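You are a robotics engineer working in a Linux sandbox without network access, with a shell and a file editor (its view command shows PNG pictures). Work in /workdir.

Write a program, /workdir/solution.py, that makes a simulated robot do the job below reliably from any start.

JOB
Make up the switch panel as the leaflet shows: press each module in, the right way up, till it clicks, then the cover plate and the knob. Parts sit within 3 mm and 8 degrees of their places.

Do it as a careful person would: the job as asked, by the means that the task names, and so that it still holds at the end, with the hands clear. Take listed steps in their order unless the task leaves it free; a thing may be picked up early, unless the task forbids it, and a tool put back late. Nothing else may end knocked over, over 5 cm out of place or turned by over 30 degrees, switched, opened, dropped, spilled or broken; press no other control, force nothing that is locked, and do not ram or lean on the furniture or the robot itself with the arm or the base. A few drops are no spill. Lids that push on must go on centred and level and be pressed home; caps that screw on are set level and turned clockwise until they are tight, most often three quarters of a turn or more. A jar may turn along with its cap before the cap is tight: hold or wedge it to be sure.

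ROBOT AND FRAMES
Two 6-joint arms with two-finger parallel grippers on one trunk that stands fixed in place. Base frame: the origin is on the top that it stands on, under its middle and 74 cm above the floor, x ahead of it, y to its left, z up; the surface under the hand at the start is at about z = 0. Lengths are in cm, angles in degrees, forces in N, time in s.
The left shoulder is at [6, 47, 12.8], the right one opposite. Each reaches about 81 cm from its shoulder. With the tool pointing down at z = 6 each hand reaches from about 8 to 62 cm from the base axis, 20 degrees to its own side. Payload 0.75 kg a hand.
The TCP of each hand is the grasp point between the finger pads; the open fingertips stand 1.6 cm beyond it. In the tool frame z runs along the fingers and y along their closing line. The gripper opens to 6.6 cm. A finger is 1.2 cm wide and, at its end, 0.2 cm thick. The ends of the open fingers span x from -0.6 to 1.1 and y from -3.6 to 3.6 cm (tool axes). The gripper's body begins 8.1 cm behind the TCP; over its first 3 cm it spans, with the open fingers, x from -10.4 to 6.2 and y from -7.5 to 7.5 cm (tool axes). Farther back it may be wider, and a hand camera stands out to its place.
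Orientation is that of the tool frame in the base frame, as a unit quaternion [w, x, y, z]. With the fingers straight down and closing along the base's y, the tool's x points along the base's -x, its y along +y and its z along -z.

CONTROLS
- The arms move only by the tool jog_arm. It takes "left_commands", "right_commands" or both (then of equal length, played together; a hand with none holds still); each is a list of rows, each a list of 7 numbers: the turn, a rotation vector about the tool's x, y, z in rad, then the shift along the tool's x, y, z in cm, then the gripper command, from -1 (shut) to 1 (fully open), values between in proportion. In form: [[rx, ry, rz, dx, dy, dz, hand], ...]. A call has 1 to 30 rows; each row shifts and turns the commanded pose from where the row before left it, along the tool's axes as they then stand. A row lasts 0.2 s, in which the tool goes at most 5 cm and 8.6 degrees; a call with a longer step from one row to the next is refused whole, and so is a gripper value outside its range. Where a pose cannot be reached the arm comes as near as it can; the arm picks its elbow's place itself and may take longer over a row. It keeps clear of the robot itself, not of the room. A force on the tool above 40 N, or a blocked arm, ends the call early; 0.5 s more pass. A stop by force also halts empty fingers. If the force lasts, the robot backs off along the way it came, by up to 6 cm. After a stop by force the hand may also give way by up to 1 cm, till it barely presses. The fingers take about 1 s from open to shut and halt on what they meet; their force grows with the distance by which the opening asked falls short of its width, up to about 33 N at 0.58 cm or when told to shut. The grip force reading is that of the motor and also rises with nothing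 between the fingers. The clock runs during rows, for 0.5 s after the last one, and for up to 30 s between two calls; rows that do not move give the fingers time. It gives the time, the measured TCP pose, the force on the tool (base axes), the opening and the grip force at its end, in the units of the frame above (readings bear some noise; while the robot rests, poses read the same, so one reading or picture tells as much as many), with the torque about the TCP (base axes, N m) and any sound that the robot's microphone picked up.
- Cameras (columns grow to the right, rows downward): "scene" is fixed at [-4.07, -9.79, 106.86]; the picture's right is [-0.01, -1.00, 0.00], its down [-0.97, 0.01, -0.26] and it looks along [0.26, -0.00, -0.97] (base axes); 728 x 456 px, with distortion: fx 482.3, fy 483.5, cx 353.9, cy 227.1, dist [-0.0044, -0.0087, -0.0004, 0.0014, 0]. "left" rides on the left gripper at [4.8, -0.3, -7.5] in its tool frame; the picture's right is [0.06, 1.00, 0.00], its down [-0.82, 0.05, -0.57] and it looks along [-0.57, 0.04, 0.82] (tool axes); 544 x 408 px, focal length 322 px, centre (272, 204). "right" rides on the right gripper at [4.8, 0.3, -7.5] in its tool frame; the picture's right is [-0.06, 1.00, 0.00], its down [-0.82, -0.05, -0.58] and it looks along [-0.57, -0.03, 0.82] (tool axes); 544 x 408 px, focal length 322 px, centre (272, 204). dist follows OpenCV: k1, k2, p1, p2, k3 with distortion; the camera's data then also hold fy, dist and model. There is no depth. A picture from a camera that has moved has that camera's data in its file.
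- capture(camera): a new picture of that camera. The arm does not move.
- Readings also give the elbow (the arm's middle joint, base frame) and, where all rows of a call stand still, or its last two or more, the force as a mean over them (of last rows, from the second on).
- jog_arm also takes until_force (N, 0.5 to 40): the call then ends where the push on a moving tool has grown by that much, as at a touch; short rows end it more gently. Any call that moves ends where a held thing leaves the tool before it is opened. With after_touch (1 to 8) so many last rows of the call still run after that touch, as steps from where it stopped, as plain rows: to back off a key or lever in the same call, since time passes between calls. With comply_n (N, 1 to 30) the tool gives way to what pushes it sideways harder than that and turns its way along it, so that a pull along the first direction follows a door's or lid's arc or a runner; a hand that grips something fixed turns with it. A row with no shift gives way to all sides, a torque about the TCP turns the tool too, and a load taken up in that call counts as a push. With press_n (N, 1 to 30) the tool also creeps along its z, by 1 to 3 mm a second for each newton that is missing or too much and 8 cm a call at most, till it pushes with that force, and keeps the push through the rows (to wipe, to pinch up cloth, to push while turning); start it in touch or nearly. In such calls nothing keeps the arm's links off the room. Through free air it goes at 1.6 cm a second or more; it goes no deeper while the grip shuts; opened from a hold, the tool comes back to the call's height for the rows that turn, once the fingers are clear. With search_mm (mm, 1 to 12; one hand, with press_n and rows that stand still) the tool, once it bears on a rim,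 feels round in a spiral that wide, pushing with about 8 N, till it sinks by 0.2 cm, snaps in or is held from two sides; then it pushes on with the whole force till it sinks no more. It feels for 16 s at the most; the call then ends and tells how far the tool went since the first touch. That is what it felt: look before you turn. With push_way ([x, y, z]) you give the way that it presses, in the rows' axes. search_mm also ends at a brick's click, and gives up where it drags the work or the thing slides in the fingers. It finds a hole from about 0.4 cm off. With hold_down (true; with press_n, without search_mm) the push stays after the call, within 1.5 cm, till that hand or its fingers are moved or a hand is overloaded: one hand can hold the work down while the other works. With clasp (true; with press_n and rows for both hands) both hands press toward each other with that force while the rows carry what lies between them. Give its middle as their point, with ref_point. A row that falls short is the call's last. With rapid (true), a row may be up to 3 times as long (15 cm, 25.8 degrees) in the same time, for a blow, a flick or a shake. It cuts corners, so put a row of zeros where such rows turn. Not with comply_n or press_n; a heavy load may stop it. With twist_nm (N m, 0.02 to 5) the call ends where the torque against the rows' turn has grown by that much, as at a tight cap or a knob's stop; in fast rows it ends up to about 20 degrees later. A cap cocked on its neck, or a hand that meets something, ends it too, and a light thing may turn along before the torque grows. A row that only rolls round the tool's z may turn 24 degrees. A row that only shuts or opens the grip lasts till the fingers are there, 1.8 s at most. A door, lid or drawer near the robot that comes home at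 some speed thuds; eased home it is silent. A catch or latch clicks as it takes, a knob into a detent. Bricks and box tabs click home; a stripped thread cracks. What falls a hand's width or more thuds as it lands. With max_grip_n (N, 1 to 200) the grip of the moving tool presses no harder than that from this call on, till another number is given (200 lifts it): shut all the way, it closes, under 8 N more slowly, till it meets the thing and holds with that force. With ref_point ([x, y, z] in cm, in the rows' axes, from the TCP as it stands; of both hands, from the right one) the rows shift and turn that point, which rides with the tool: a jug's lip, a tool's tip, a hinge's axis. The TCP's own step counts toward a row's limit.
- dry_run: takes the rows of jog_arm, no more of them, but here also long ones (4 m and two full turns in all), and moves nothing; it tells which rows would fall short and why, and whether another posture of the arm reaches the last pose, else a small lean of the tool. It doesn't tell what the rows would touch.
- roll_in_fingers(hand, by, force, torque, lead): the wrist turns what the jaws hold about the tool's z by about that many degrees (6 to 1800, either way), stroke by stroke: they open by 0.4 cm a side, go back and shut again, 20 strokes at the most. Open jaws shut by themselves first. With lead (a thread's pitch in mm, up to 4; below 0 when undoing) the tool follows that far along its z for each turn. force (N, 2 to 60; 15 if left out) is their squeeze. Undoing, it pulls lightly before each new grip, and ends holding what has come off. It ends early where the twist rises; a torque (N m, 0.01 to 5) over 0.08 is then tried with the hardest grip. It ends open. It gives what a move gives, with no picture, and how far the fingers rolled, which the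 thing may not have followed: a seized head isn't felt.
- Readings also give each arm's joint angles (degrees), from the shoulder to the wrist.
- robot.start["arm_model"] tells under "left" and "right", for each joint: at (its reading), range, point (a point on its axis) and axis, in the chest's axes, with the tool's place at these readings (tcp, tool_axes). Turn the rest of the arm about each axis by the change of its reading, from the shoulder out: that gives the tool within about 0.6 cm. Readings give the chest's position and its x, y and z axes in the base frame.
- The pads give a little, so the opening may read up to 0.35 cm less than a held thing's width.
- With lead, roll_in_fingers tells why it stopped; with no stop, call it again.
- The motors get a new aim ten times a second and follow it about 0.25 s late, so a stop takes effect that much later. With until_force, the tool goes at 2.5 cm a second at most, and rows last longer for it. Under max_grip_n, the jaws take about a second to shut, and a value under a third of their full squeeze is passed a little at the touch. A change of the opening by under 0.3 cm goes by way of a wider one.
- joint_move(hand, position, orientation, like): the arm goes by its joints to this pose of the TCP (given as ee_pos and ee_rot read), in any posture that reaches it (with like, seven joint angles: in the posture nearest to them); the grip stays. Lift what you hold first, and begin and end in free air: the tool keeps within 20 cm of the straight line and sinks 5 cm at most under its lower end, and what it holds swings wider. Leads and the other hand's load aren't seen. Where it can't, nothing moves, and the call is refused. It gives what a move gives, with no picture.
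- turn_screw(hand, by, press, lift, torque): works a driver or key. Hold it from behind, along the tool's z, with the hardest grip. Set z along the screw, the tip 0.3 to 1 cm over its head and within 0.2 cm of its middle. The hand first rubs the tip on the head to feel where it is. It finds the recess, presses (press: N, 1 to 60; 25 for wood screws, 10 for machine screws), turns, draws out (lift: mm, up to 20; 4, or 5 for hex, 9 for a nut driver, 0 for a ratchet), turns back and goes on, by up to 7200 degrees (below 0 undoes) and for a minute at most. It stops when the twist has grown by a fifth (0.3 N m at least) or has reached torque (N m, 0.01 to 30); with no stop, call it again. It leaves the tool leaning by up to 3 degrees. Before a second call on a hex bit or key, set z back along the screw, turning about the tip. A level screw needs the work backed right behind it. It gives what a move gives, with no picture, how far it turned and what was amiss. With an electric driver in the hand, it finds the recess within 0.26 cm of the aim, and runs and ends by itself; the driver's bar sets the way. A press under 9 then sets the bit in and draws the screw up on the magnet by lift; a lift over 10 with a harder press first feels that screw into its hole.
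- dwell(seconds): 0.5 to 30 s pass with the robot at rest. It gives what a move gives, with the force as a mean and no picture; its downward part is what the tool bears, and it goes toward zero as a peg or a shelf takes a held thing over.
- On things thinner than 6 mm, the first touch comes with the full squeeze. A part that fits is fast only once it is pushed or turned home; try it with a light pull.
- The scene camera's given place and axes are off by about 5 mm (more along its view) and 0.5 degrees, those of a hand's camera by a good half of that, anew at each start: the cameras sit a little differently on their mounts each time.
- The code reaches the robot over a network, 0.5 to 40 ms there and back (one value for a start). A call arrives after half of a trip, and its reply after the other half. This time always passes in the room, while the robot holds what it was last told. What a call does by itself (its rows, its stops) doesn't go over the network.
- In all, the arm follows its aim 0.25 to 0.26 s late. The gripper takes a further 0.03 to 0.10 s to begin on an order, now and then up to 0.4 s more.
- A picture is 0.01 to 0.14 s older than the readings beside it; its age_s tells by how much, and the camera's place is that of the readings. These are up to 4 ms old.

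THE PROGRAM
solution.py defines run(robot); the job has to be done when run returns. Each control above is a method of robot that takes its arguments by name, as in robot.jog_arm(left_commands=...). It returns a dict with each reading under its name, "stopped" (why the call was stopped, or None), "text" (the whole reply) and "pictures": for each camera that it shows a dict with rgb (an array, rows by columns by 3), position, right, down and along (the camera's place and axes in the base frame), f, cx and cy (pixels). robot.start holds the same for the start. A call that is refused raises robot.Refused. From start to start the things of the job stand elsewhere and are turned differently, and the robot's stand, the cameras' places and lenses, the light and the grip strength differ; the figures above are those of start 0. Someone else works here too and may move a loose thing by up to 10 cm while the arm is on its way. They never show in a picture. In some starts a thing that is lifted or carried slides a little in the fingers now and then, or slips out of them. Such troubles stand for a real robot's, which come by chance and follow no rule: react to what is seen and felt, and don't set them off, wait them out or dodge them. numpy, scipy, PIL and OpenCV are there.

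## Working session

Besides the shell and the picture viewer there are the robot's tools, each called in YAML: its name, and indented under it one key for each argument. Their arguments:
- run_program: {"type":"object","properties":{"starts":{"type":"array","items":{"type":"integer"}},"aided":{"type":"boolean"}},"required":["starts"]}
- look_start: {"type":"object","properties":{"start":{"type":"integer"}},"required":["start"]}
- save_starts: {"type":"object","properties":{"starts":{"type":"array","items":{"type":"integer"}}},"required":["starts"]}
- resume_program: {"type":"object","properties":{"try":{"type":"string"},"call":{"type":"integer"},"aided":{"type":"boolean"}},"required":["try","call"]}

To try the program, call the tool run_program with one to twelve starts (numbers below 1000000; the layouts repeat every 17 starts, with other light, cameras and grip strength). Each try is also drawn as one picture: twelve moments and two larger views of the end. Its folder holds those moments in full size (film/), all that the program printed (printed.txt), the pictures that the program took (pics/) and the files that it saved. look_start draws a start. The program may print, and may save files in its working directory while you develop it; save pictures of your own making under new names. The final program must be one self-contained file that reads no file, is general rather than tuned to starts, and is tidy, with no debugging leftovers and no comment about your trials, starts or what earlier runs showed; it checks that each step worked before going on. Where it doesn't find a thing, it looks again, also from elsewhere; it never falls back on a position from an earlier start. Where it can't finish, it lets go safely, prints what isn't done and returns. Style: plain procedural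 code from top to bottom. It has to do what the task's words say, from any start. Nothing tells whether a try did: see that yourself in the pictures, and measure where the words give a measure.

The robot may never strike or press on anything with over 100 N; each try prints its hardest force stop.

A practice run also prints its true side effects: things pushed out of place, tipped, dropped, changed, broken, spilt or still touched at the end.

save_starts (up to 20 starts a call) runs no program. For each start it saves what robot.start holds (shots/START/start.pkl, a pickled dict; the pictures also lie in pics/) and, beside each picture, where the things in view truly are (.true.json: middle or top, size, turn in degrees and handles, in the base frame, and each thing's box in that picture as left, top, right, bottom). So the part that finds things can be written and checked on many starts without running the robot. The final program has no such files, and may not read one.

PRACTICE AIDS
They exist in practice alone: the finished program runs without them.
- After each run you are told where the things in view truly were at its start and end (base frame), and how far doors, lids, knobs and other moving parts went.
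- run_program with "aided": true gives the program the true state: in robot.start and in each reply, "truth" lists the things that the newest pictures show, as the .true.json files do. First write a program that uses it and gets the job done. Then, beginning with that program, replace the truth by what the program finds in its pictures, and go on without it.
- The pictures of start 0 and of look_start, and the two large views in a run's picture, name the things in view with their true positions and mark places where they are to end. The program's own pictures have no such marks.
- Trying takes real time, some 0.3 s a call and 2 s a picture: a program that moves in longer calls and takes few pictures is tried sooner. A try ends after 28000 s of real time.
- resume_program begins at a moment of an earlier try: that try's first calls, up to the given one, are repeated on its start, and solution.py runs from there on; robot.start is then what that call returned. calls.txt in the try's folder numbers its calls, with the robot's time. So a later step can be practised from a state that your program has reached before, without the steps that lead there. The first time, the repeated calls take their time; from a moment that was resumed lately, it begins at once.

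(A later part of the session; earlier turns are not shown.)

```bash
cd /workdir && cat src/d_arm.py src/e_room.py
```

```text
# ---------------------------------------------------------------- the arms

JOINT_LOW = np.array([-100, -95, 30, -110, 12, -163])
JOINT_HIGH = np.array([150, 66, 160, 110, 120, 163])
FRICTION = np.array([0.33, 0.7, 0.5, 0.2, 0.22, 0.45])
SHAKE = np.array([0.6, 1.3, 1.1, 0.5, 0.55, 0.8])
SCATTER = np.array([0.1, 0.15, 0.15, 0.09, 0.15, 0.12])
FULL_OPENING = 6.6
TIP = np.array([0.28, 0, 1.6])


def shoulder(arm):
    return np.array([6, -47 * arm["side"], 12.8])


def links(arm, q):
    """Poses of the upper arm, the forearm and the tool at these joint angles."""
    side = arm["side"]
    upper = pose((0, 0, side * q[0]), shoulder(arm)) @ turned(y=q[1])
    fore = upper @ pose((0, q[2], 0), (6, 0, 30))
    wrist = fore @ pose((0, 0, side * q[3]), (0, 0, 30)) @ turned(y=q[4])
    return upper, fore, wrist @ pose((0, 0, side * q[5]), (0, 0, 20))


def angles(arm, tool):
    """Joint angles, elbow up, that bring the tool to a pose (or each of many), or as near as the arm is long."""
    side, upper, offset = arm["side"], np.hypot(6, 30), np.arctan2(6, 30)
    x, y, z = np.moveaxis(tool[..., :3, 3] - 20 * tool[..., :3, 2] - shoulder(arm), -1, 0)
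    bend = np.arccos(np.clip((x * x + y * y + z * z - upper ** 2 - 30 ** 2) / (60 * upper), -1, 1))
    lift = np.arctan2(np.hypot(x, y), z) - np.arctan2(30 * np.sin(bend), upper + 30 * np.cos(bend))
    swing, pitch = np.arctan2(y, x), lift + bend
    east, north, up = np.moveaxis(tool[..., :3, :3], (-2, -1), (0, 1))
    outward, across = np.cos(swing) * east + np.sin(swing) * north, np.cos(swing) * north - np.sin(swing) * east
    under, along = np.cos(pitch) * outward - np.sin(pitch) * up, np.sin(pitch) * outward + np.cos(pitch) * up
    return np.degrees(np.stack([side * swing, lift - offset, bend + offset, side * np.arctan2(across[2], under[2]),
                                np.arccos(np.clip(along[2], -1, 1)), side * np.arctan2(along[1], -along[0])], -1))


def overrun(q):
    return np.maximum(JOINT_LOW - q, q - JOINT_HIGH)


def in_range(q, margin):
    return np.all(overrun(q) <= -margin, axis=-1)


def can_follow(arm, path, margin):
    """Whether these joint angles go at most a margin beyond their range, or beyond where they already are."""
    return bool(np.all(overrun(np.array(path)) <= np.maximum(0, overrun(arm["q"])) + margin))


def make_arm(robot, hand, sounds):
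    """q holds the joint readings, aim their commands, errors the offsets of the joints and of the camera."""
    arm = {"robot": robot, "hand": hand, "side": 1 if hand == "right" else -1, "errors": np.zeros(12), "sightings": [],
           "q": np.array(robot.start["arm_model"][hand]["at"])[[0, 1, 3, 4, 5, 6]], "learned": np.zeros((2, 6)),
           "opening": FULL_OPENING, "width": robot.start[hand + "_width"], "held": None, "aim_known": False,
           "sounds": sounds}
    arm["aim"] = arm["q"].copy()
    arm["mount"] = inverse(links(arm, arm["q"])[2]) @ given_place(robot.start["pictures"][hand])
    return arm


def true_tool(arm):
    return links(arm, arm["q"] + arm["errors"][:6])[2]


def true_camera(arm, q, errors):
    return links(arm, q + errors[:6])[2] @ arm["mount"] @ pose(errors[6:9], errors[9:])


def listen(sounds, reply):
    sounds += re.findall(r"\w+", reply.get("heard") or "")
    return reply


def command(arm, control, **arguments):
    """Use a control that moves the arm and take its readings. False if it is refused, is stopped or falls short."""
    try:
        reply = listen(arm["sounds"], control(**arguments))
    except arm["robot"].Refused as refusal:
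        trace("REFUSED", refusal)
        return False
    w, x, y, z = reply[arm["hand"] + "_ee_rot"]
    tool = pose(Rotation.from_quat([x, y, z, w]).as_rotvec(degrees=True), reply[arm["hand"] + "_ee_pos"])
    arm.update(q=angles(arm, tool), width=reply[arm["hand"] + "_width"])
    return not reply["stopped"] and not any("out of reach" in name for name in reply)


def row(start, end, opening):
    step = six(inverse(start) @ end)
    return [*np.radians(step[:3]).tolist(), *step[3:].tolist(), 2 * opening / FULL_OPENING - 1]


def send(arm, aims, **options):
    """Command these joint angles one after the other. False if they are out of range or the arm didn't follow."""
    if not can_follow(arm, aims, 4):
        trace("OUT OF RANGE", aims[-1])
        return False
    tools = [links(arm, arm["aim"])[2]]
    for aim in aims:
        whole = six(inverse(tools[-1]) @ links(arm, aim)[2])
        count = int(max(norm(whole[:3]) / 8.4, norm(whole[3:]) / 4.9)) + 1
        tools += [tools[-1] @ pose(whole[:3] * share, whole[3:] * share) for share in np.arange(1, count + 1) / count]
    rows = [row(start, end, arm["opening"]) for start, end in zip(tools, tools[1:])]
    went = all(command(arm, arm["robot"].jog_arm, **{arm["hand"] + "_commands": rows[first:first + 30]}, **options)
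               for first in range(0, len(rows), 30))
    if went and (options or max(abs(arm["q"] - aims[-1])) < 6):
        arm["aim"] = np.array(aims[-1])
        return True
    trace("DID NOT FOLLOW", went, arm["q"] - aims[-1])
    arm.update(aim=resting_aim(arm), aim_known=False)
    return False


def lead(arm, q, way):
    """How far a command has to lie beyond the angles q, against weight and friction, for joints that move this way."""
    upper, fore, tool = links(arm, q)
    centre = carry(tool, (0, 0, -15))
    levers = [np.cross(link[:3, 1], centre - link[:3, 3])[2] for link in (upper, fore)]
    sag = np.array([0, levers[0] / 41, levers[1] / 60, 0, 0, 0])
    return sag + way * FRICTION + (arm["learned"] * [1 - way, 1 + way]).sum(0) / 2


def resting_aim(arm):
    return arm["q"] + lead(arm, arm["q"], np.zeros(6))


def reset_aim(arm):
    """Tell the robot outright where to hold the hand, so that its command is known again."""
    aim = resting_aim(arm)
    tool = links(arm, aim)[2]
    x, y, z, w = Rotation.from_matrix(tool[:3, :3]).as_quat().tolist()
    if command(arm, arm["robot"].joint_move, hand=arm["hand"], position=tool[:3, 3].tolist(), orientation=[w, x, y, z],
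               like=np.insert(aim, 2, 0).tolist()):
        arm.update(aim=aim, aim_known=True)


def follow(arm, path, learn=0.0, **options):
    """Lead the tool through these true poses, a row for each. False if the robot stopped on the way."""
    goal, way, aims = arm["q"], np.zeros(6), []
    for tool in path:
        step = angles(arm, tool) - arm["errors"][:6] - goal
        going = abs(step) > 0.05
        way, goal = np.where(going, np.sign(step), way), goal + step * going
        aims.append(goal + lead(arm, goal, way))
    if not send(arm, aims + aims[-1:], **options):
        return False
    arm["learned"] += learn * np.clip(goal - arm["q"], -0.5, 0.5) * np.stack([way < 0, way > 0])
    return True


def eased(count):
    """Shares of a way for so many rows, slow at the start and slower at the end."""
    time = np.arange(1, count + 1) / count
    speed = np.minimum(np.minimum(time / 0.2, (1.05 - time) / 0.4), 1)
    return np.cumsum(speed) / speed.sum()


def straight(start, goal, speed):
    """Poses along a straight move, about speed cm apart."""
    whole = six(inverse(start) @ goal)
    count = int(1.4 * max(norm(whole[3:]) / speed, norm(whole[:3]) / 5)) + 2
    return [start @ pose(whole[:3] * share, whole[3:] * share) for share in eased(count)]


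def glide(arm, goal, speed=1.5, learn=0.3):
    return follow(arm, straight(true_tool(arm), goal, speed), learn)


def swung(arm, tool, rise):
    """A pose after the shoulder alone has raised it."""
    q = angles(arm, tool)
    q[1] -= np.degrees(rise / norm((tool[:3, 3] - shoulder(arm))[:2]))
    return links(arm, q)[2]


def dip(arm, depth):
    """Lower the tool by the shoulder alone: the other joints stay put, so it strays least to the side."""
    tool = true_tool(arm)
    return follow(arm, [swung(arm, tool, -depth * share) for share in eased(int(3 * abs(depth)) + 3)])


def settle(arm, goal, point, tolerance):
    """Bring a point of the tool to within a tolerance of where the goal pose puts it. False if the robot stopped.

    Joints stick and slip, so only those that help most are moved, each with a fading shake about its new angle.
    """
    def misses(q):
        return gap(links(arm, q + arm["errors"][:6])[2] @ moved(*point), goal @ moved(*point)) / tolerance

    extra = np.zeros(6)
    for _ in range(8):
        q, miss = arm["q"], misses(arm["q"])
        if max(abs(miss)) < 1:
            break
        slopes = np.stack([(misses(q + step) - miss) * 10 for step in np.eye(6) * 0.1], 1)
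        options = []
        for used in np.array(list(itertools.product((0, 1), repeat=6))[1:]):
            step = -np.linalg.pinv(slopes * used) @ miss * used
            options.append((norm(miss + slopes @ step) ** 2 + 0.2 * np.sum((slopes * used * SCATTER) ** 2), step))
        step = min(options, key=lambda option: option[0])[1]
        step *= min(1, 3 / max(abs(step)))
        centre = q + step + lead(arm, q + step, np.zeros(6)) + extra
        if not send(arm, [centre + np.sign(step) * SHAKE * share for share in (1, -0.88, 0.76, -0.64, 0.52, -0.4, 0)]):
            return False
        short = np.clip(q + step - arm["q"], -0.6, 0.6) * (step != 0)
        extra += 0.25 * short
        arm["learned"] += 0.15 * short
    return True


def set_opening(arm, opening):
    arm["opening"] = float(np.clip(opening, 0, FULL_OPENING))
    return send(arm, [arm["aim"]])

# ---------------------------------------------------------------- keeping clear of things

CARRY_HEIGHT = 13.5
RISE = 3.5


def block(x, y, z):
    return np.array(list(itertools.product(x, y, z)), float)


def column(radius, low, high, x=0.0, y=0.0):
    return np.vstack([disc(radius, low, x, y, 12), disc(radius, high, x, y, 12)])


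def fingers(width):
    """Both fingers as convex bodies in the tool's frame, as far back as the hand's camera sees them."""
    one = np.vstack([block((-0.2, 0.75), (0, 0.2), (1.6,)), block((-2.15, 2.7), (0.25, 2), (-5,)),
                     block((-2.15, 2.7), (0.25, 8), (-5.5,))]) + (0, width / 2, 0)
    return [one, one * (1, -1, 1)]


GRIPPER = [block((-4, 4), (-7.5, 7.5), (-14, -8.1)), block((-10.4, -4), (-4, 4), (-14, -8.1)),
           block((4, 6.8), (-2.6, 2.6), (-12, -6.6)), column(4.5, -24, -14)]
GRIPPER_SKIN = np.vstack([block(np.linspace(low[0], high[0], 4), np.linspace(low[1], high[1], 5), (low[2], high[2]))
                          for low, high in ((body.min(0), body.max(0)) for body in GRIPPER[:3])] + GRIPPER[3:])


def part_hull(kind, place):
    return carry(place, np.vstack(BODIES[kind]))


def arm_hulls(arm):
    upper, fore, tool = links(arm, arm["q"] + arm["errors"][:6])
    hulls = [carry(upper, np.vstack([column(5, -5, 5), column(5.8, 23, 35, x=5)])), carry(fore, column(4.5, -4, 34))]
    return hulls + [carry(tool, body) for body in GRIPPER + fingers(arm["width"])]


def fixture_hulls(job):
    """The camera mast, the feet of the arms, the leaflet, the cover plate's rest, and the panel on its board."""
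    hulls = [np.vstack([disc(2.5, 7), disc(2.5, 58, -17)]), block((-14, -9), (-5.8, 5.8), (55, 61)), column(5.2, 0, 5),
             column(3.4, 0, 11)]
    for y in (-47, 47):
        hulls += [column(10.2, 0, 1.6, 6, y), column(6.5, 0, 9, 6, y), column(4.5, 0, 17, 6, y),
                  block((-14.5, 6), (y - 5.5, y + 5.5), (0, 7))]
    hulls.append(carry(job["leaflet"], np.vstack([block((-21.5, 21.5), (-0.5, 19.8), (0,)),
                                                  block((-21.5, 21.5), (9, 10.3), (27,))])))
    hulls += [carry(rest, block((-8.5, 8.5), (-7.5, 7.5), (0, 1.3))) for rest in job["rests"]]
    hulls.append(carry(job["frame"], block((-12.5, 12.5), (-9.9, 9.9), (-FRAME_TOP, 1.5 - FRAME_TOP))))
    hulls.append(carry(job["frame"], block((-10.4, 10.4), (-7.8, 7.8), (-FRAME_TOP, 0.8 * job["cover_home"]))))
    return hulls + [part_hull(slot["kind"], job["frame"] @ seat(slot)) for slot in job["slots"] if slot["home"]]


def obstacles(job, arm=None, but=None):
    """Faces of the convex bodies on the table, and where each body's faces begin; with an arm, the other arm too."""
    hulls = fixture_hulls(job) + [part_hull(part["kind"], part["place"]) for part in job["parts"] if part is not but]
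    hulls += [hull for other in job["arms"] if arm and other is not arm for hull in arm_hulls(other)]
    faces = [np.unique(ConvexHull(hull).equations.round(4), axis=0) for hull in hulls]
    return np.vstack(faces), np.cumsum([0] + [len(f) for f in faces[:-1]])


def distances(bodies, points):
    faces, firsts = bodies
    return np.maximum.reduceat(points @ faces[:, :3].T + faces[:, 3], firsts, axis=1).min(1)


def finger_skin(width):
    back = np.array([0, 0.8, 1.6, 2.6, 4, 6, 8])
    return np.array([(TIP[0] + x * (0.5 + 0.29 * b), side * (width / 2 + y * (0.2 + 0.27 * b)), TIP[2] - b)
                     for b in back for x in (-1, 1) for y in (0, 1) for side in (-1, 1)])


def room_for(arm, bodies, tool, extra):
    """Least distance from any obstacle of the gripper, the forearm and some more points of the tool's frame."""
    fore = links(arm, angles(arm, tool))[1]
    return min(distances(bodies, carry(tool, GRIPPER_SKIN)).min() - 0.7, distances(bodies, carry(tool, extra)).min(),
               distances(bodies, carry(fore, block((0,), (0,), range(0, 31, 5)))).min() - 5)


def raised(tool, height):
    return moved(z=max(0.0, height - tool[2, 3])) @ tool


def hover(tool):
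    """Where a low pose (or each of many) is come at from: first straight up, then back along the fingers."""
    result = moved(z=RISE) @ tool
    back = np.maximum(0, CARRY_HEIGHT - result[..., 2:3, 3]) / np.maximum(-result[..., 2:3, 2], 0.3)
    result[..., :3, 3] -= back * result[..., :3, 2]
    return result


def rise(arm):
    """Take the tool up to carrying height. False if the robot stopped on the way."""
    tool = true_tool(arm)
    if tool[2, 3] > CARRY_HEIGHT - 1.5:
        return True
    corner = moved(z=RISE) @ tool
    path = straight(tool, corner, 1.5) + straight(corner, hover(tool), 2.5)
    if not can_follow(arm, angles(arm, np.array(path)), 1):
        path = [swung(arm, tool, (CARRY_HEIGHT - tool[2, 3]) * share) for share in eased(8)]
    return follow(arm, path)


def sweep(arm, start, goal):
    """Poses along a move of the joints in step, kept from sinking on the way."""
    q0, q1 = angles(arm, start), angles(arm, goal)
    probes = [links(arm, q)[2] for q in np.linspace(q0, q1, 7)]
    steps = np.array([gap(b, a) for a, b in zip(probes, probes[1:])])
    rows = 6 * max(np.linalg.norm(steps[:, 3:], axis=1).max() / 4.3, np.linalg.norm(steps[:, :3], axis=1).max() / 7.8)
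    return [raised(links(arm, q0 + s * (q1 - q0))[2], start[2, 3] + s * (goal[2, 3] - start[2, 3]))
            for s in eased(int(1.36 * rows) + 2)]


def drawn_in(arm, tool, radius, height):
    """The tool at the same swing and roll of the arm, but upright and at another distance and height."""
    q = angles(arm, tool)
    swing = pose((0, 0, arm["side"] * q[0]), shoulder(arm) * (1, 1, 0))
    return swing @ pose((0, 180, 0), (radius, 0, height)) @ turned(z=arm["side"] * q[5])


def travel(job, arm, goal, opening=None):
    """Bring the tool to a pose at carrying height or above, round whatever is in the way. False if it isn't there."""
    if not rise(arm):
        return False
    if opening is not None:
        arm["opening"] = min(opening, FULL_OPENING)
    if not arm["aim_known"]:
        reset_aim(arm)
    start, bodies = true_tool(arm), obstacles(job, arm)
    extra = finger_skin(arm["width"])
    if arm["held"]:
        extra = np.vstack([extra, part_hull(arm["held"]["kind"], arm["held"]["in_hand"])])
    wanted = min(2.5, room_for(arm, bodies, start, extra), room_for(arm, bodies, goal, extra)) - 0.5
    best = (-np.inf, None)
    detours = [[drawn_in(arm, end, radius, height) for end in (start, goal)]
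               for radius, height in ((36, 17), (30, 20), (24, 26))]
    for stops in [[]] + [detour[k] for detour in detours for k in (np.s_[:1], np.s_[1:], np.s_[:])]:
        legs = [sweep(arm, a, b) for a, b in zip([start] + stops, stops + [goal])]
        path = np.array([tool for leg in legs for tool in leg])
        if not can_follow(arm, angles(arm, path), 2):
            continue
        room = min(room_for(arm, bodies, tool, extra) for tool in path)
        best = max(best, (room, legs), key=lambda option: option[0])
        if room > wanted:
            break
    return best[0] > min(wanted, 0.5) and all(follow(arm, leg) for leg in best[1])


def park(job, arm, swing=0):
    """Draw the hand back to its own side. False if it isn't there."""
    goal = pose((0, 0, arm["side"] * swing), shoulder(arm) * (1, 1, 0)) @ pose((0, 180, 0), (25, 0, 27))
    goal = goal @ turned(z=arm["side"] * np.clip(arm["q"][5], -60, 60))
    return any(norm((goal - true_tool(arm))[:3, 3]) < 4 or travel(job, arm, goal) for _ in range(3))


def go_to(job, arm, goal, opening=None):
    """Travel to a pose once the other arm is out of the way."""
    return all(park(job, other) for other in job["arms"] if other is not arm) and travel(job, arm, goal, opening)
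```

```bash
cd /workdir && cat src/f_look.py src/g_plan.py
```

```text
# ---------------------------------------------------------------- looking


def look(arm):
    """A new picture from the hand's camera, with the fingers blanked out."""
    picture = listen(arm["sounds"], arm["robot"].capture(camera=arm["hand"]))["pictures"][arm["hand"]]
    view = make_view(picture, true_camera(arm, arm["q"], arm["errors"]))
    margin = 4 if len(arm["sightings"]) > 3 else 14
    return masked(view, [carry(true_tool(arm), finger) for finger in fingers(arm["width"])], margin)


def panel_solids(job):
    """The frame with what is in it so far."""
    faces = [(carry(seat(slot), points), paint) for slot in job["slots"] if slot["home"]
             for points, paint in FACES[slot["kind"]]]
    if job["cover_home"]:
        return SOLIDS["cover"] + [(points, paint) for points, paint in faces if paint != "white"]
    holes = [hole for hole, slot in zip(SOLIDS["frame"][1:], job["slots"]) if not slot["home"]]
    return SOLIDS["frame"][:1] + holes + faces


def viewpoints(job, arm, count):
    """Tool poses that look at the frame and together tell most about the errors of the arm."""
    bodies, centre, options = obstacles(job, arm), job["frame"][:3, 3], []
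    x, y, _ = centre - shoulder(arm)
    for distance, roll, (tilt, bearing) in itertools.product(
            (19, 27), range(-150, 151, 50), [(0, 0), (20, 0), (35, 0), (45, 0), (22, 90), (22, -90), (15, 180), (35, 45), (35, -45)]):
        tool = turned(z=np.degrees(np.arctan2(y, x)) + bearing) @ turned(y=180 - tilt) @ turned(z=bearing + roll)
        ray = carry(tool, (-0.42, 0, 0.91))
        tool[:3, 3] = centre - distance * ray - carry(tool, arm["mount"][:3, 3])
        q = angles(arm, tool)
        if ray[2] < -0.55 and tool[2, 3] > CARRY_HEIGHT and in_range(q, 5) and room_for(arm, bodies, tool, finger_skin(6.6)) > 4:
            seen = inverse(true_camera(arm, q, np.zeros(12))) @ job["frame"]
            slopes = [gap(true_camera(arm, q, step) @ seen, job["frame"]) * 100 for step in np.eye(12) * 0.01]
            slopes = np.vstack([slopes, np.eye(6)[2:]]).T / SIGHTING_NOISE[:, None]
            options.append((tool, slopes.T @ slopes, q[5]))
    known, chosen = np.diag(np.r_[ERROR_SIZES, FRAME_DOUBT] ** -2.0), []
    while options and len(chosen) < count:
        chosen.append(options.pop(int(np.argmax([np.linalg.slogdet(known + told)[1] for _, told, _ in options]))))
        known = known + chosen[-1][1]
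    return [tool for tool, _, _ in sorted(chosen, key=lambda option: option[2])]


ERROR_SIZES = np.array([0.7, 0.7, 0.7, 2, 2, 2, 0.3, 0.3, 0.3, 0.3, 0.3, 0.3])
FRAME_DOUBT = np.array([1.5, 1.5, 1.5, 0.05])
SIGHTING_NOISE = np.array([0.12, 0.12, 0.1, 0.04, 0.04, 0.04])


def solve_errors(job):
    """Errors of both arms, and the frame's pose, that agree best with all sightings of the frame."""
    def frame(values):
        return moved(*values[25:]) @ job["frame_in_scene"] @ turned(z=values[24])

    def misses(values):
        result = [values / np.r_[ERROR_SIZES, ERROR_SIZES, FRAME_DOUBT]]
        for arm, errors in zip(job["arms"], (values[:12], values[12:24])):
            result += [gap(true_camera(arm, q, errors) @ seen, frame(values)) / SIGHTING_NOISE for q, seen in arm["sightings"]]
        return np.concatenate(result)

    found = least_squares(misses, np.r_[job["arms"][0]["errors"], job["arms"][1]["errors"], six(
        inverse(job["frame_in_scene"]) @ job["frame"])[2], gap(job["frame"], job["frame_in_scene"])[3:]],
        loss="soft_l1", f_scale=2, max_nfev=12).x
    job["arms"][0]["errors"], job["arms"][1]["errors"], job["frame"] = found[:12], found[12:24], frame(found)


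def sight_frame(job, arm, view, q):
    """Add the frame's pose in a picture, taken at the joint readings q, to the arm's sightings. False if it doesn't show.

    The slots look alike, so the fit is also tried a slot or two to either side.
    """
    frame, solids = job["frame"], panel_solids(job)
    view["place"] = true_camera(arm, q, arm["errors"])
    starts = [frame @ pose((0, 0, yaw), (0, 0, z)) for yaw in range(-9, 10, 3) for z in (-1.5, 0, 1.5)]
    start = best_shift(view, solids, starts, 100 if len(arm["sightings"]) < 3 else 24)
    fit = best_of([fit_edges(view, solids, frame, frame, (9, 9, 9, 5, 5, 5), start @ moved(x=slots * PITCH),
                             (10, 8, 6, 4, 3, 2, 2)) for slots in range(-2, 3)], "share")
    trace("sighting", arm["hand"], fit["share"], gap(fit["place"], frame))
    if fit["share"] > 0.83:
        arm["sightings"].append((q, inverse(view["place"]) @ fit["place"]))
        solve_errors(job)
    return fit["share"] > 0.83


def calibrate(job, arm):
    """Learn how far the joint readings and the camera's mount are off, by looking at the frame from several sides."""
    missed = []
    for tool in viewpoints(job, arm, 7):
        if go_to(job, arm, tool):
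            view = look(arm)
            if not sight_frame(job, arm, view, arm["q"]):
                missed.append((view, arm["q"]))
    for view, q in missed:
        sight_frame(job, arm, view, q)
    return len(arm["sightings"]) > 4


def notice_parts(job, view, arm=None):
    """Bring the list of loose parts up to date with a picture."""
    hulls = fixture_hulls(job) + [hull for other in job["arms"] if other is not arm for hull in arm_hulls(other)]
    kept = [part for part in job["parts"] if part["kind"] == "cover"]
    hulls += [part_hull("cover", part["place"]) for part in kept]
    if arm and arm["held"]:
        hulls.append(part_hull(arm["held"]["kind"], true_tool(arm) @ arm["held"]["in_hand"]))
    table = masked(view, hulls, 2)
    found = find_parts(view, table, job["upset"])
    for old in [part for part in job["parts"] if part["kind"] != "cover"]:
        new = min(found, key=lambda part: norm(place_of(part) - place_of(old)), default=None)
        apart = norm(place_of(new) - place_of(old)) if new else np.inf
        if apart < 2.5:
            if old["blur"] < 0.7 * new["blur"] and (apart < 1.2 or new["shown"] < 0.97):
                found = without(found, new)
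                kept.append(old)
        else:
            around = carry(inverse(view["place"]), place_of(old) + disc(2.5, 0))
            plain_to_see = around[:, 2].min() > 3 and sample(table["free"], pixels(view, around)[None]).min() > 0.99
            if not plain_to_see or norm(around.mean(0)) / view["f"] > (0.4 if arm is None else 0.09):
                kept.append(old)
    job["parts"] = kept + found


def look_from_above(job):
    """A new picture from the scene camera, with the arms blanked out."""
    picture = listen(job["sounds"], job["robot"].capture(camera="scene"))["pictures"]["scene"]
    view = make_view(picture, moved(*gap(job["frame"], job["frame_in_scene"])[3:]) @ given_place(picture))
    return masked(view, [hull for arm in job["arms"] for hull in arm_hulls(arm)], 1)


def find_cover(job, view):
    """Bring the place of the loose cover plate up to date with a picture from above. At first it lies on a rest."""
    panel = carry(job["frame"], block((-10.4, 10.4), (-7.8, 7.8), (-FRAME_TOP, 1.3)))
    score, place = match_plate(masked(view, [panel], 1), 2.4, cover_weights, range(-180, 0, 3))
    place = place @ moved(z=-0.8)
    fit = fit_edges(view, SOLIDS["cover"], place, place, (0.1, 0.1, 3, 1, 1, 0.05), reaches=(4, 3, 2))
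    place, share = fit["place"], fit["share"]
    trace("cover", score, share, six(place))
    if score > 0.3 and share > 0.6:
        job["rests"] = job["rests"] or [moved(z=-place[2, 3]) @ place]
        if norm((place - job["rests"][0])[:2, 3]) > 9:
            place[2, 3] = 0
        job["parts"] = [part for part in job["parts"] if part["kind"] != "cover"]
        job["parts"].append({"kind": "cover", "place": place, "blur": 0.25})


def survey(job, swing=0):
    """Draw both arms aside and note all loose parts that show from above."""
    for arm in job["arms"]:
        park(job, arm, swing)
    view = look_from_above(job)
    if not job["cover_home"]:
        find_cover(job, view)
    notice_parts(job, view)
    trace("parts", [(part["kind"], *part["place"][:2, 3].round().tolist()) for part in job["parts"]])


def see_panel(job, view, target, kind, places):
    """Where a target on the frame shows in a picture, past a part at any of these places; None if it doesn't."""
    view = masked(view, [np.vstack([carry(place, body) for place in places]) for body in BODIES[kind]], 4)
    solids, near = panel_solids(job), job["frame"] @ moved(*target[:2, 3])
    fit = fit_edges(view, solids, job["frame"], near, (0.3, 0.3, 0.5, 0.3, 0.3, 0.2),
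                    best_shift(view, solids, [job["frame"]], 12), (6, 4, 3, 2, 2))
    trace("panel", fit["share"], gap(fit["place"] @ inverse(job["frame"]) @ near, near))
    return fit["place"] @ target if fit["share"] > 0.4 else None


def see_held(arm, view, sunk=False):
    """Bring the pose of the held part in the fingers up to date. False if it doesn't show there.

    It is taken to be where it was first seen, unless it fits clearly better as it may have slid or turned since.
    """
    held, tool = arm["held"], true_tool(arm)
    solids, pivot = (FACES if sunk else SOLIDS)[held["kind"]], tool @ moved(TIP[0], 0, 0.8)
    if held["kind"] != "cover":
        view, solids = unmasked(view), creased(solids)
    first = "first_seen" not in held
    expected, loose = tool @ held["in_hand" if first else "first_seen"], (1, 3, 1, 0.4, 0.15, 0.4)
    if first:
        kept = fit_edges(view, solids, expected, pivot, (0.5, 0.3, 0.5, 0.15, 0.15, 0.1), reaches=(7, 5, 3, 2, 2))
    else:
        kept = fit_edges(view, solids, expected, pivot, (0.3, 0.3, 0.3, 0.03, 0.03, 0.03), reaches=(3, 2, 2))
    slid = fit_edges(view, solids, expected, pivot, loose)
    if max(kept["share"], slid["share"]) < 0.75:
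        for pitch in range(-70, 71, 10):
            starts = [pivot @ pose((0, pitch, 0), (0, 0, z)) @ inverse(pivot) @ expected for z in (-0.8, -0.4, 0, 0.4, 0.9)]
            slid = best_of([slid, fit_edges(view, solids, best_shift(view, solids, starts, 28), pivot, loose)])
        slid = best_of([slid, fit_edges(view, solids, slid["place"], pivot, loose, reaches=(4, 3, 2))])
    fit = slid if slid["share"] > 0.6 and slid["support"] > 1.15 * kept["support"] + 2 else kept
    trace("held" if fit is kept else "SLID", kept["share"], slid["share"], six(inverse(pivot) @ fit["place"] @ inverse(expected) @ pivot))
    held["in_hand"] = inverse(tool) @ fit["place"]
    if first or fit is slid:
        held["first_seen"] = held["in_hand"]
    return fit["share"] > 0.4


def look_at(job, spot):
    """Note the loose parts round a spot with the hand's camera that has the best view of it. Gives the picture, or None."""
    bodies, options = obstacles(job), []
    for arm, tilt, roll in itertools.product(job["arms"], (0, 20, 40), range(-135, 136, 45)):
        x, y, _ = spot - shoulder(arm)
        tool = turned(z=np.degrees(np.arctan2(y, x))) @ turned(y=180 - tilt) @ turned(z=roll)
        ray = carry(tool, (-0.35, 0, 0.94))
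        tool[:3, 3] = spot - 24 * ray - carry(tool, arm["mount"][:3, 3])
        if tool[2, 3] > CARRY_HEIGHT and in_range(angles(arm, tool), 5) and room_for(arm, bodies, tool, finger_skin(FULL_OPENING)) > 2:
            options.append((ray[2] + np.hypot(x, y) / 100 + abs(roll) / 2000, arm, tool))
    for _, arm, tool in sorted(options, key=lambda option: option[0])[:3]:
        if go_to(job, arm, tool, FULL_OPENING):
            view = look(arm)
            notice_parts(job, view, arm)
            return view
    return None


def look_further(job, kind):
    """Take the next look for a part of this kind. False once all have been taken.

    The first is from above; then come near looks at the parts that may have been mistaken, looks from above
    with the arms elsewhere, and near looks all over the table.
    """
    job["upset"] |= len(job["looked"]) > 0
    doubtful = sorted((part for part in job["parts"] if part["blur"] > 0.1 and kind != "cover"),
                      key=lambda part: (part["kind"] != kind, shape_of(part["kind"]) != shape_of(kind)))
    grid = [np.array([x, y * (-1) ** line, 1.5]) for line, x in enumerate((-6, 8, 22, 36, 50)) for y in range(-56, 57, 14)]
    for where in [0] + [place_of(part) for part in doubtful] + [45, -45] + grid * (kind != "cover"):
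        if not any(np.shape(where) == np.shape(other) and norm(where - other) < 3 for other in job["looked"]):
            trace("LOOK FURTHER", kind, where)
            job["looked"].append(where)
            if np.shape(where):
                look_at(job, where)
            else:
                survey(job, where)
            return True
    return False

# ---------------------------------------------------------------- choosing a hand, a grip and a way

MOVE_COST = 5.0
NEAR_FOOT = 21.0


def grip(level, yaw, lean, depth, width, cost=0.0, aside=0.0):
    """A way to hold a part. The fingers close along its y, turned by yaw, and reach by depth past a level of it."""
    tool = turned(z=yaw) @ moved(aside, 0, level) @ turned(y=180 + lean) @ moved(*-TIP + (0, 0, depth))
    return {"tool": tool, "width": width, "cost": cost + abs(aside)}


def grips(part):
    """All ways to hold a part. A module that is turned to face the camera hides its body, which costs a little."""
    kind = part["kind"]
    if kind == "cover":
        return [grip(0.62, yaw, lean, 0.32, 2.7) for yaw in (0, 180) for lean in range(-24, 25, 8)]
    if kind == "knob":
        return [grip(0.8, yaw, lean, 0.5, 2.36) for yaw in range(0, 360, 30) for lean in range(-180, 180, 15)]
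    found, across = [], 2 * half_width(kind) - 0.05
    near_foot = np.hypot(part["place"][0, 3] - 6, abs(part["place"][1, 3]) - 47) < 16
    for yaw in (0, 180, 90, 270):
        plate, body, length, cost = (across, across - 0.2, 4.5, 2.5) if yaw % 180 else (4.5, 3.6, across, 0.0)
        for lean in range(-56, 57, 8):
            hiding = 0.04 * max(0, lean)
            found += [grip(2.62, yaw, lean, depth, plate, cost + hiding + 1.4 - depth) for depth in (1.4, 0.8, 0.4)]
            found += [grip(2.62, yaw, lean, 0.6, plate, cost + hiding + 1, share * length)
                      for share in (-0.3, -0.15, 0.15, 0.3) if near_foot]
        if not upright(part["place"]):
            found += [grip(2.62, yaw, side * lean, 0.6, plate, cost + 1) for lean in range(64, 105, 8) for side in (-1, 1)]
            found += [grip(0.9, yaw, lean, 0.8, body, cost) for lean in range(124, 237, 8)]
    return found


def strain(arm, tools):
    """How awkward each pose is for the arm, with the way down to it; infinite where it can't be taken."""
    low, high = angles(arm, tools), angles(arm, hover(tools))
    tilt = np.degrees(np.arccos(np.clip(-tools[..., 2, 2], -1, 1)))
    corners = np.array([(-10.4, 0, -8.1, 1), (6.8, 0, -6.6, 1), (-0.2, 0, 1.6, 1), (0.75, 0, 1.6, 1)])
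    over_table = np.all(tools[..., 2, :] @ corners.T > (0.8, 0.8, -0.05, -0.05), axis=-1)
    from_foot = np.linalg.norm((tools[..., :3, 3] - 5 * tools[..., :3, 2] - shoulder(arm))[..., :2], axis=-1)
    from_foot -= 4 * abs(np.sin(np.radians(low[..., 5])))
    cost = ((tilt / 17) ** 2 + np.maximum(0, 55 - np.minimum(low, high)[..., 2]) / 10 + 6 * abs(tools[..., 2, 1])
            + np.maximum(0, abs(low[..., 5]) - 120) / 40 + np.maximum(0, 35 - low[..., 4]) / 10
            + 2.5 * np.maximum(0, 14.5 - from_foot))
    errors = arm["errors"][:6]
    usable = in_range(low - errors, 2) & in_range(high - errors, 2) & over_table & (tilt < 58) & (abs(tools[..., 2, 1]) < 0.5)
    return np.where(usable, cost, np.inf)


def allowed(arm, tool, opening):
    """Whether the robot, which keeps well clear of its own foot, would take the hand to this pose with a little to spare."""
    outward = (tool[:3, 3] - shoulder(arm)) * (1, 1, 0)
    if norm(outward) > NEAR_FOOT:
        return True
    path = sweep(arm, true_tool(arm), hover(tool))[::-4][::-1] + [moved(*outward * -0.3 / norm(outward)) @ tool]
    aims = [q + lead(arm, q, np.zeros(6)) for q in angles(arm, np.array(path)) - arm["errors"][:6]]
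    tools = [links(arm, aim)[2] for aim in [arm["aim"]] + aims]
    rows = [row(start, end, min(opening, FULL_OPENING)) for start, end in zip(tools, tools[1:])]
    try:
        text = arm["robot"].dry_run(**{arm["hand"] + "_commands": rows})["text"]
    except arm["robot"].Refused:
        return True
    return str(len(rows)) not in re.findall(r"\d+", text.split("(")[0])


def crowding(job, arm, bodies, tool, opening):
    """How near to other things the hand comes there and on the way down; infinite if it touches.

    Poses like those that have failed before cost more.
    """
    skin = finger_skin(opening)
    tips = min(distances(bodies, carry(at, skin)).min() for at in (tool, moved(z=RISE / 2) @ tool))
    room = min(room_for(arm, bodies, at, skin[skin[:, 2] < -3]) for at in (tool, moved(z=RISE) @ tool, hover(tool)))
    if min(tips, room) < 0.05 or not allowed(arm, tool, opening):
        return np.inf
    failures = sum(norm(gap(tool, other)[3:]) < 2.5 and norm(gap(tool, other)[:3]) < 20 for other in job["failed"])
    return 8 * max(0, 0.4 - tips) + 2 * max(0, 1.5 - room) + 3 * failures


def free_places(bodies, kind, turns):
    """Poses on clear spots of the table, as near to both arms as may be."""
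    spots = block(np.arange(4, 50, 2), np.arange(-36, 37, 2), (0,))
    room = distances(bodies, spots + (0, 0, 1))
    far = np.hypot(spots[:, 0] - 6, abs(spots[:, 1]) + 47) - 1.5 * np.minimum(room, 10)
    chosen = []
    for spot in spots[np.argsort(far)][room[np.argsort(far)] > 4.6]:
        if len(chosen) < 10 and all(norm(spot - other) > 6 for other in chosen):
            chosen.append(spot)
    rests = [resting(kind, turned(z=yaw) @ turn, 0, 0) for yaw in range(0, 360, 30) for turn in turns]
    return [moved(*spot) @ rest for spot in chosen for rest in rests]


def plan(job, part, goals, holder, by_stages, limit):
    """The first move in the cheapest chain that brings a part to one of the goals; None if all cost over a limit.

    Without goals it is to stand upright anywhere on the table. By stages, it may be put down on the way,
    to be taken by the other hand or in another grip. Room for the hand is checked only for chains that look best.
    """
    kind, bodies = part["kind"], obstacles(job, but=part)
    ends = goals or free_places(bodies, kind, [np.eye(4)])
    turns = [np.eye(4)] if goals else SIDES.get(shape_of(kind), [])
    places = np.array(ends + (free_places(bodies, kind, turns) if by_stages else []) + [part["place"]])
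    options = grips(part)
    tools = places @ np.array([option["tool"] for option in options])[:, None]
    hands = [(arm, option) for arm in job["arms"] for option in options]
    costs = np.vstack([strain(arm, tools) for arm in job["arms"]]) + [[option["cost"] / 2] for _, option in hands]
    checked = set()
    if holder:
        hands.append((holder, {"tool": inverse(part["in_hand"]), "width": part["width"]}))
        costs[:, -1] = np.inf
        costs = np.vstack([costs, np.r_[strain(holder, places[:-1] @ hands[-1][1]["tool"]), 0]])
        checked.add((len(hands) - 1, len(places) - 1))
    leans = np.array([option["tool"][2, 2] for _, option in hands])
    costs[leans > -np.cos(np.radians(36)), :len(goals)] = np.inf
    while ends:
        left = np.where(np.arange(len(places)) < len(ends), 0, np.inf)
        for _ in range(4 if by_stages else 1):
            onward = costs[:, :-1] + left[:-1]
            totals = costs + onward.min(1)[:, None] + MOVE_COST
            left[len(ends):] = totals.min(0)[len(ends):]
        if left[-1] >= limit:
            break
        chain, at = [], len(places) - 1
        while at >= len(ends):
            hand = int(totals[:, at].argmin())
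            chain += [(hand, at), (hand, int(onward[hand].argmin()))]
            at = chain[-1][1]
        if checked.issuperset(chain):
            hand, end = chain[1]
            return {"cost": left[-1], "part": part, "arm": hands[hand][0], "grip": hands[hand][1], "end": places[end],
                    "goal": end if end < len(goals) else None}
        for hand, at in set(chain) - checked:
            arm, option = hands[hand]
            play = 0.6 if at < len(goals) or kind == "cover" else 1.4
            costs[hand, at] += crowding(job, arm, bodies, places[at] @ option["tool"], option["width"] + play)
        checked.update(chain)
    return None


def best_plan(job, parts, goals, holder=None):
    """The cheapest plan for any of these parts, or None."""
    best = None
    for by_stages, part in itertools.product((False, True), parts):
        limit = best["cost"] if best else 80
        if not by_stages or limit > 2 * MOVE_COST + 1 and part["kind"] != "cover":
            best = plan(job, part, goals, holder, by_stages, limit) or best
    return best


def press_pose(job, spot, opening):
    """The arm, and the pose of its tool, that can best press on a spot with the fingertips; None and None if none can."""
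    bodies, options = obstacles(job), []
    for arm in job["arms"]:
        now, (x, y, _) = true_tool(arm), spot - shoulder(arm)
        tools = np.array([now] + [turned(z=np.degrees(np.arctan2(y, x))) @ turned(y=180 - tilt) @ turned(z=roll)
                                  for tilt in range(0, 41, 8) for roll in range(-150, 151, 15)])
        tools[:, :3, 3] = spot + (0, 0, 1) - tools[:, :3, :3] @ TIP
        options += [(cost + norm(gap(tool, now)[:3]) / 50 + norm(gap(tool, now)[3:]) / 15, arm, tool)
                    for cost, tool in zip(strain(arm, tools), tools) if cost < np.inf]
    options.sort(key=lambda option: option[0])
    return next(((arm, tool) for _, arm, tool in options if crowding(job, arm, bodies, tool, opening) < 4), (None, None))
```

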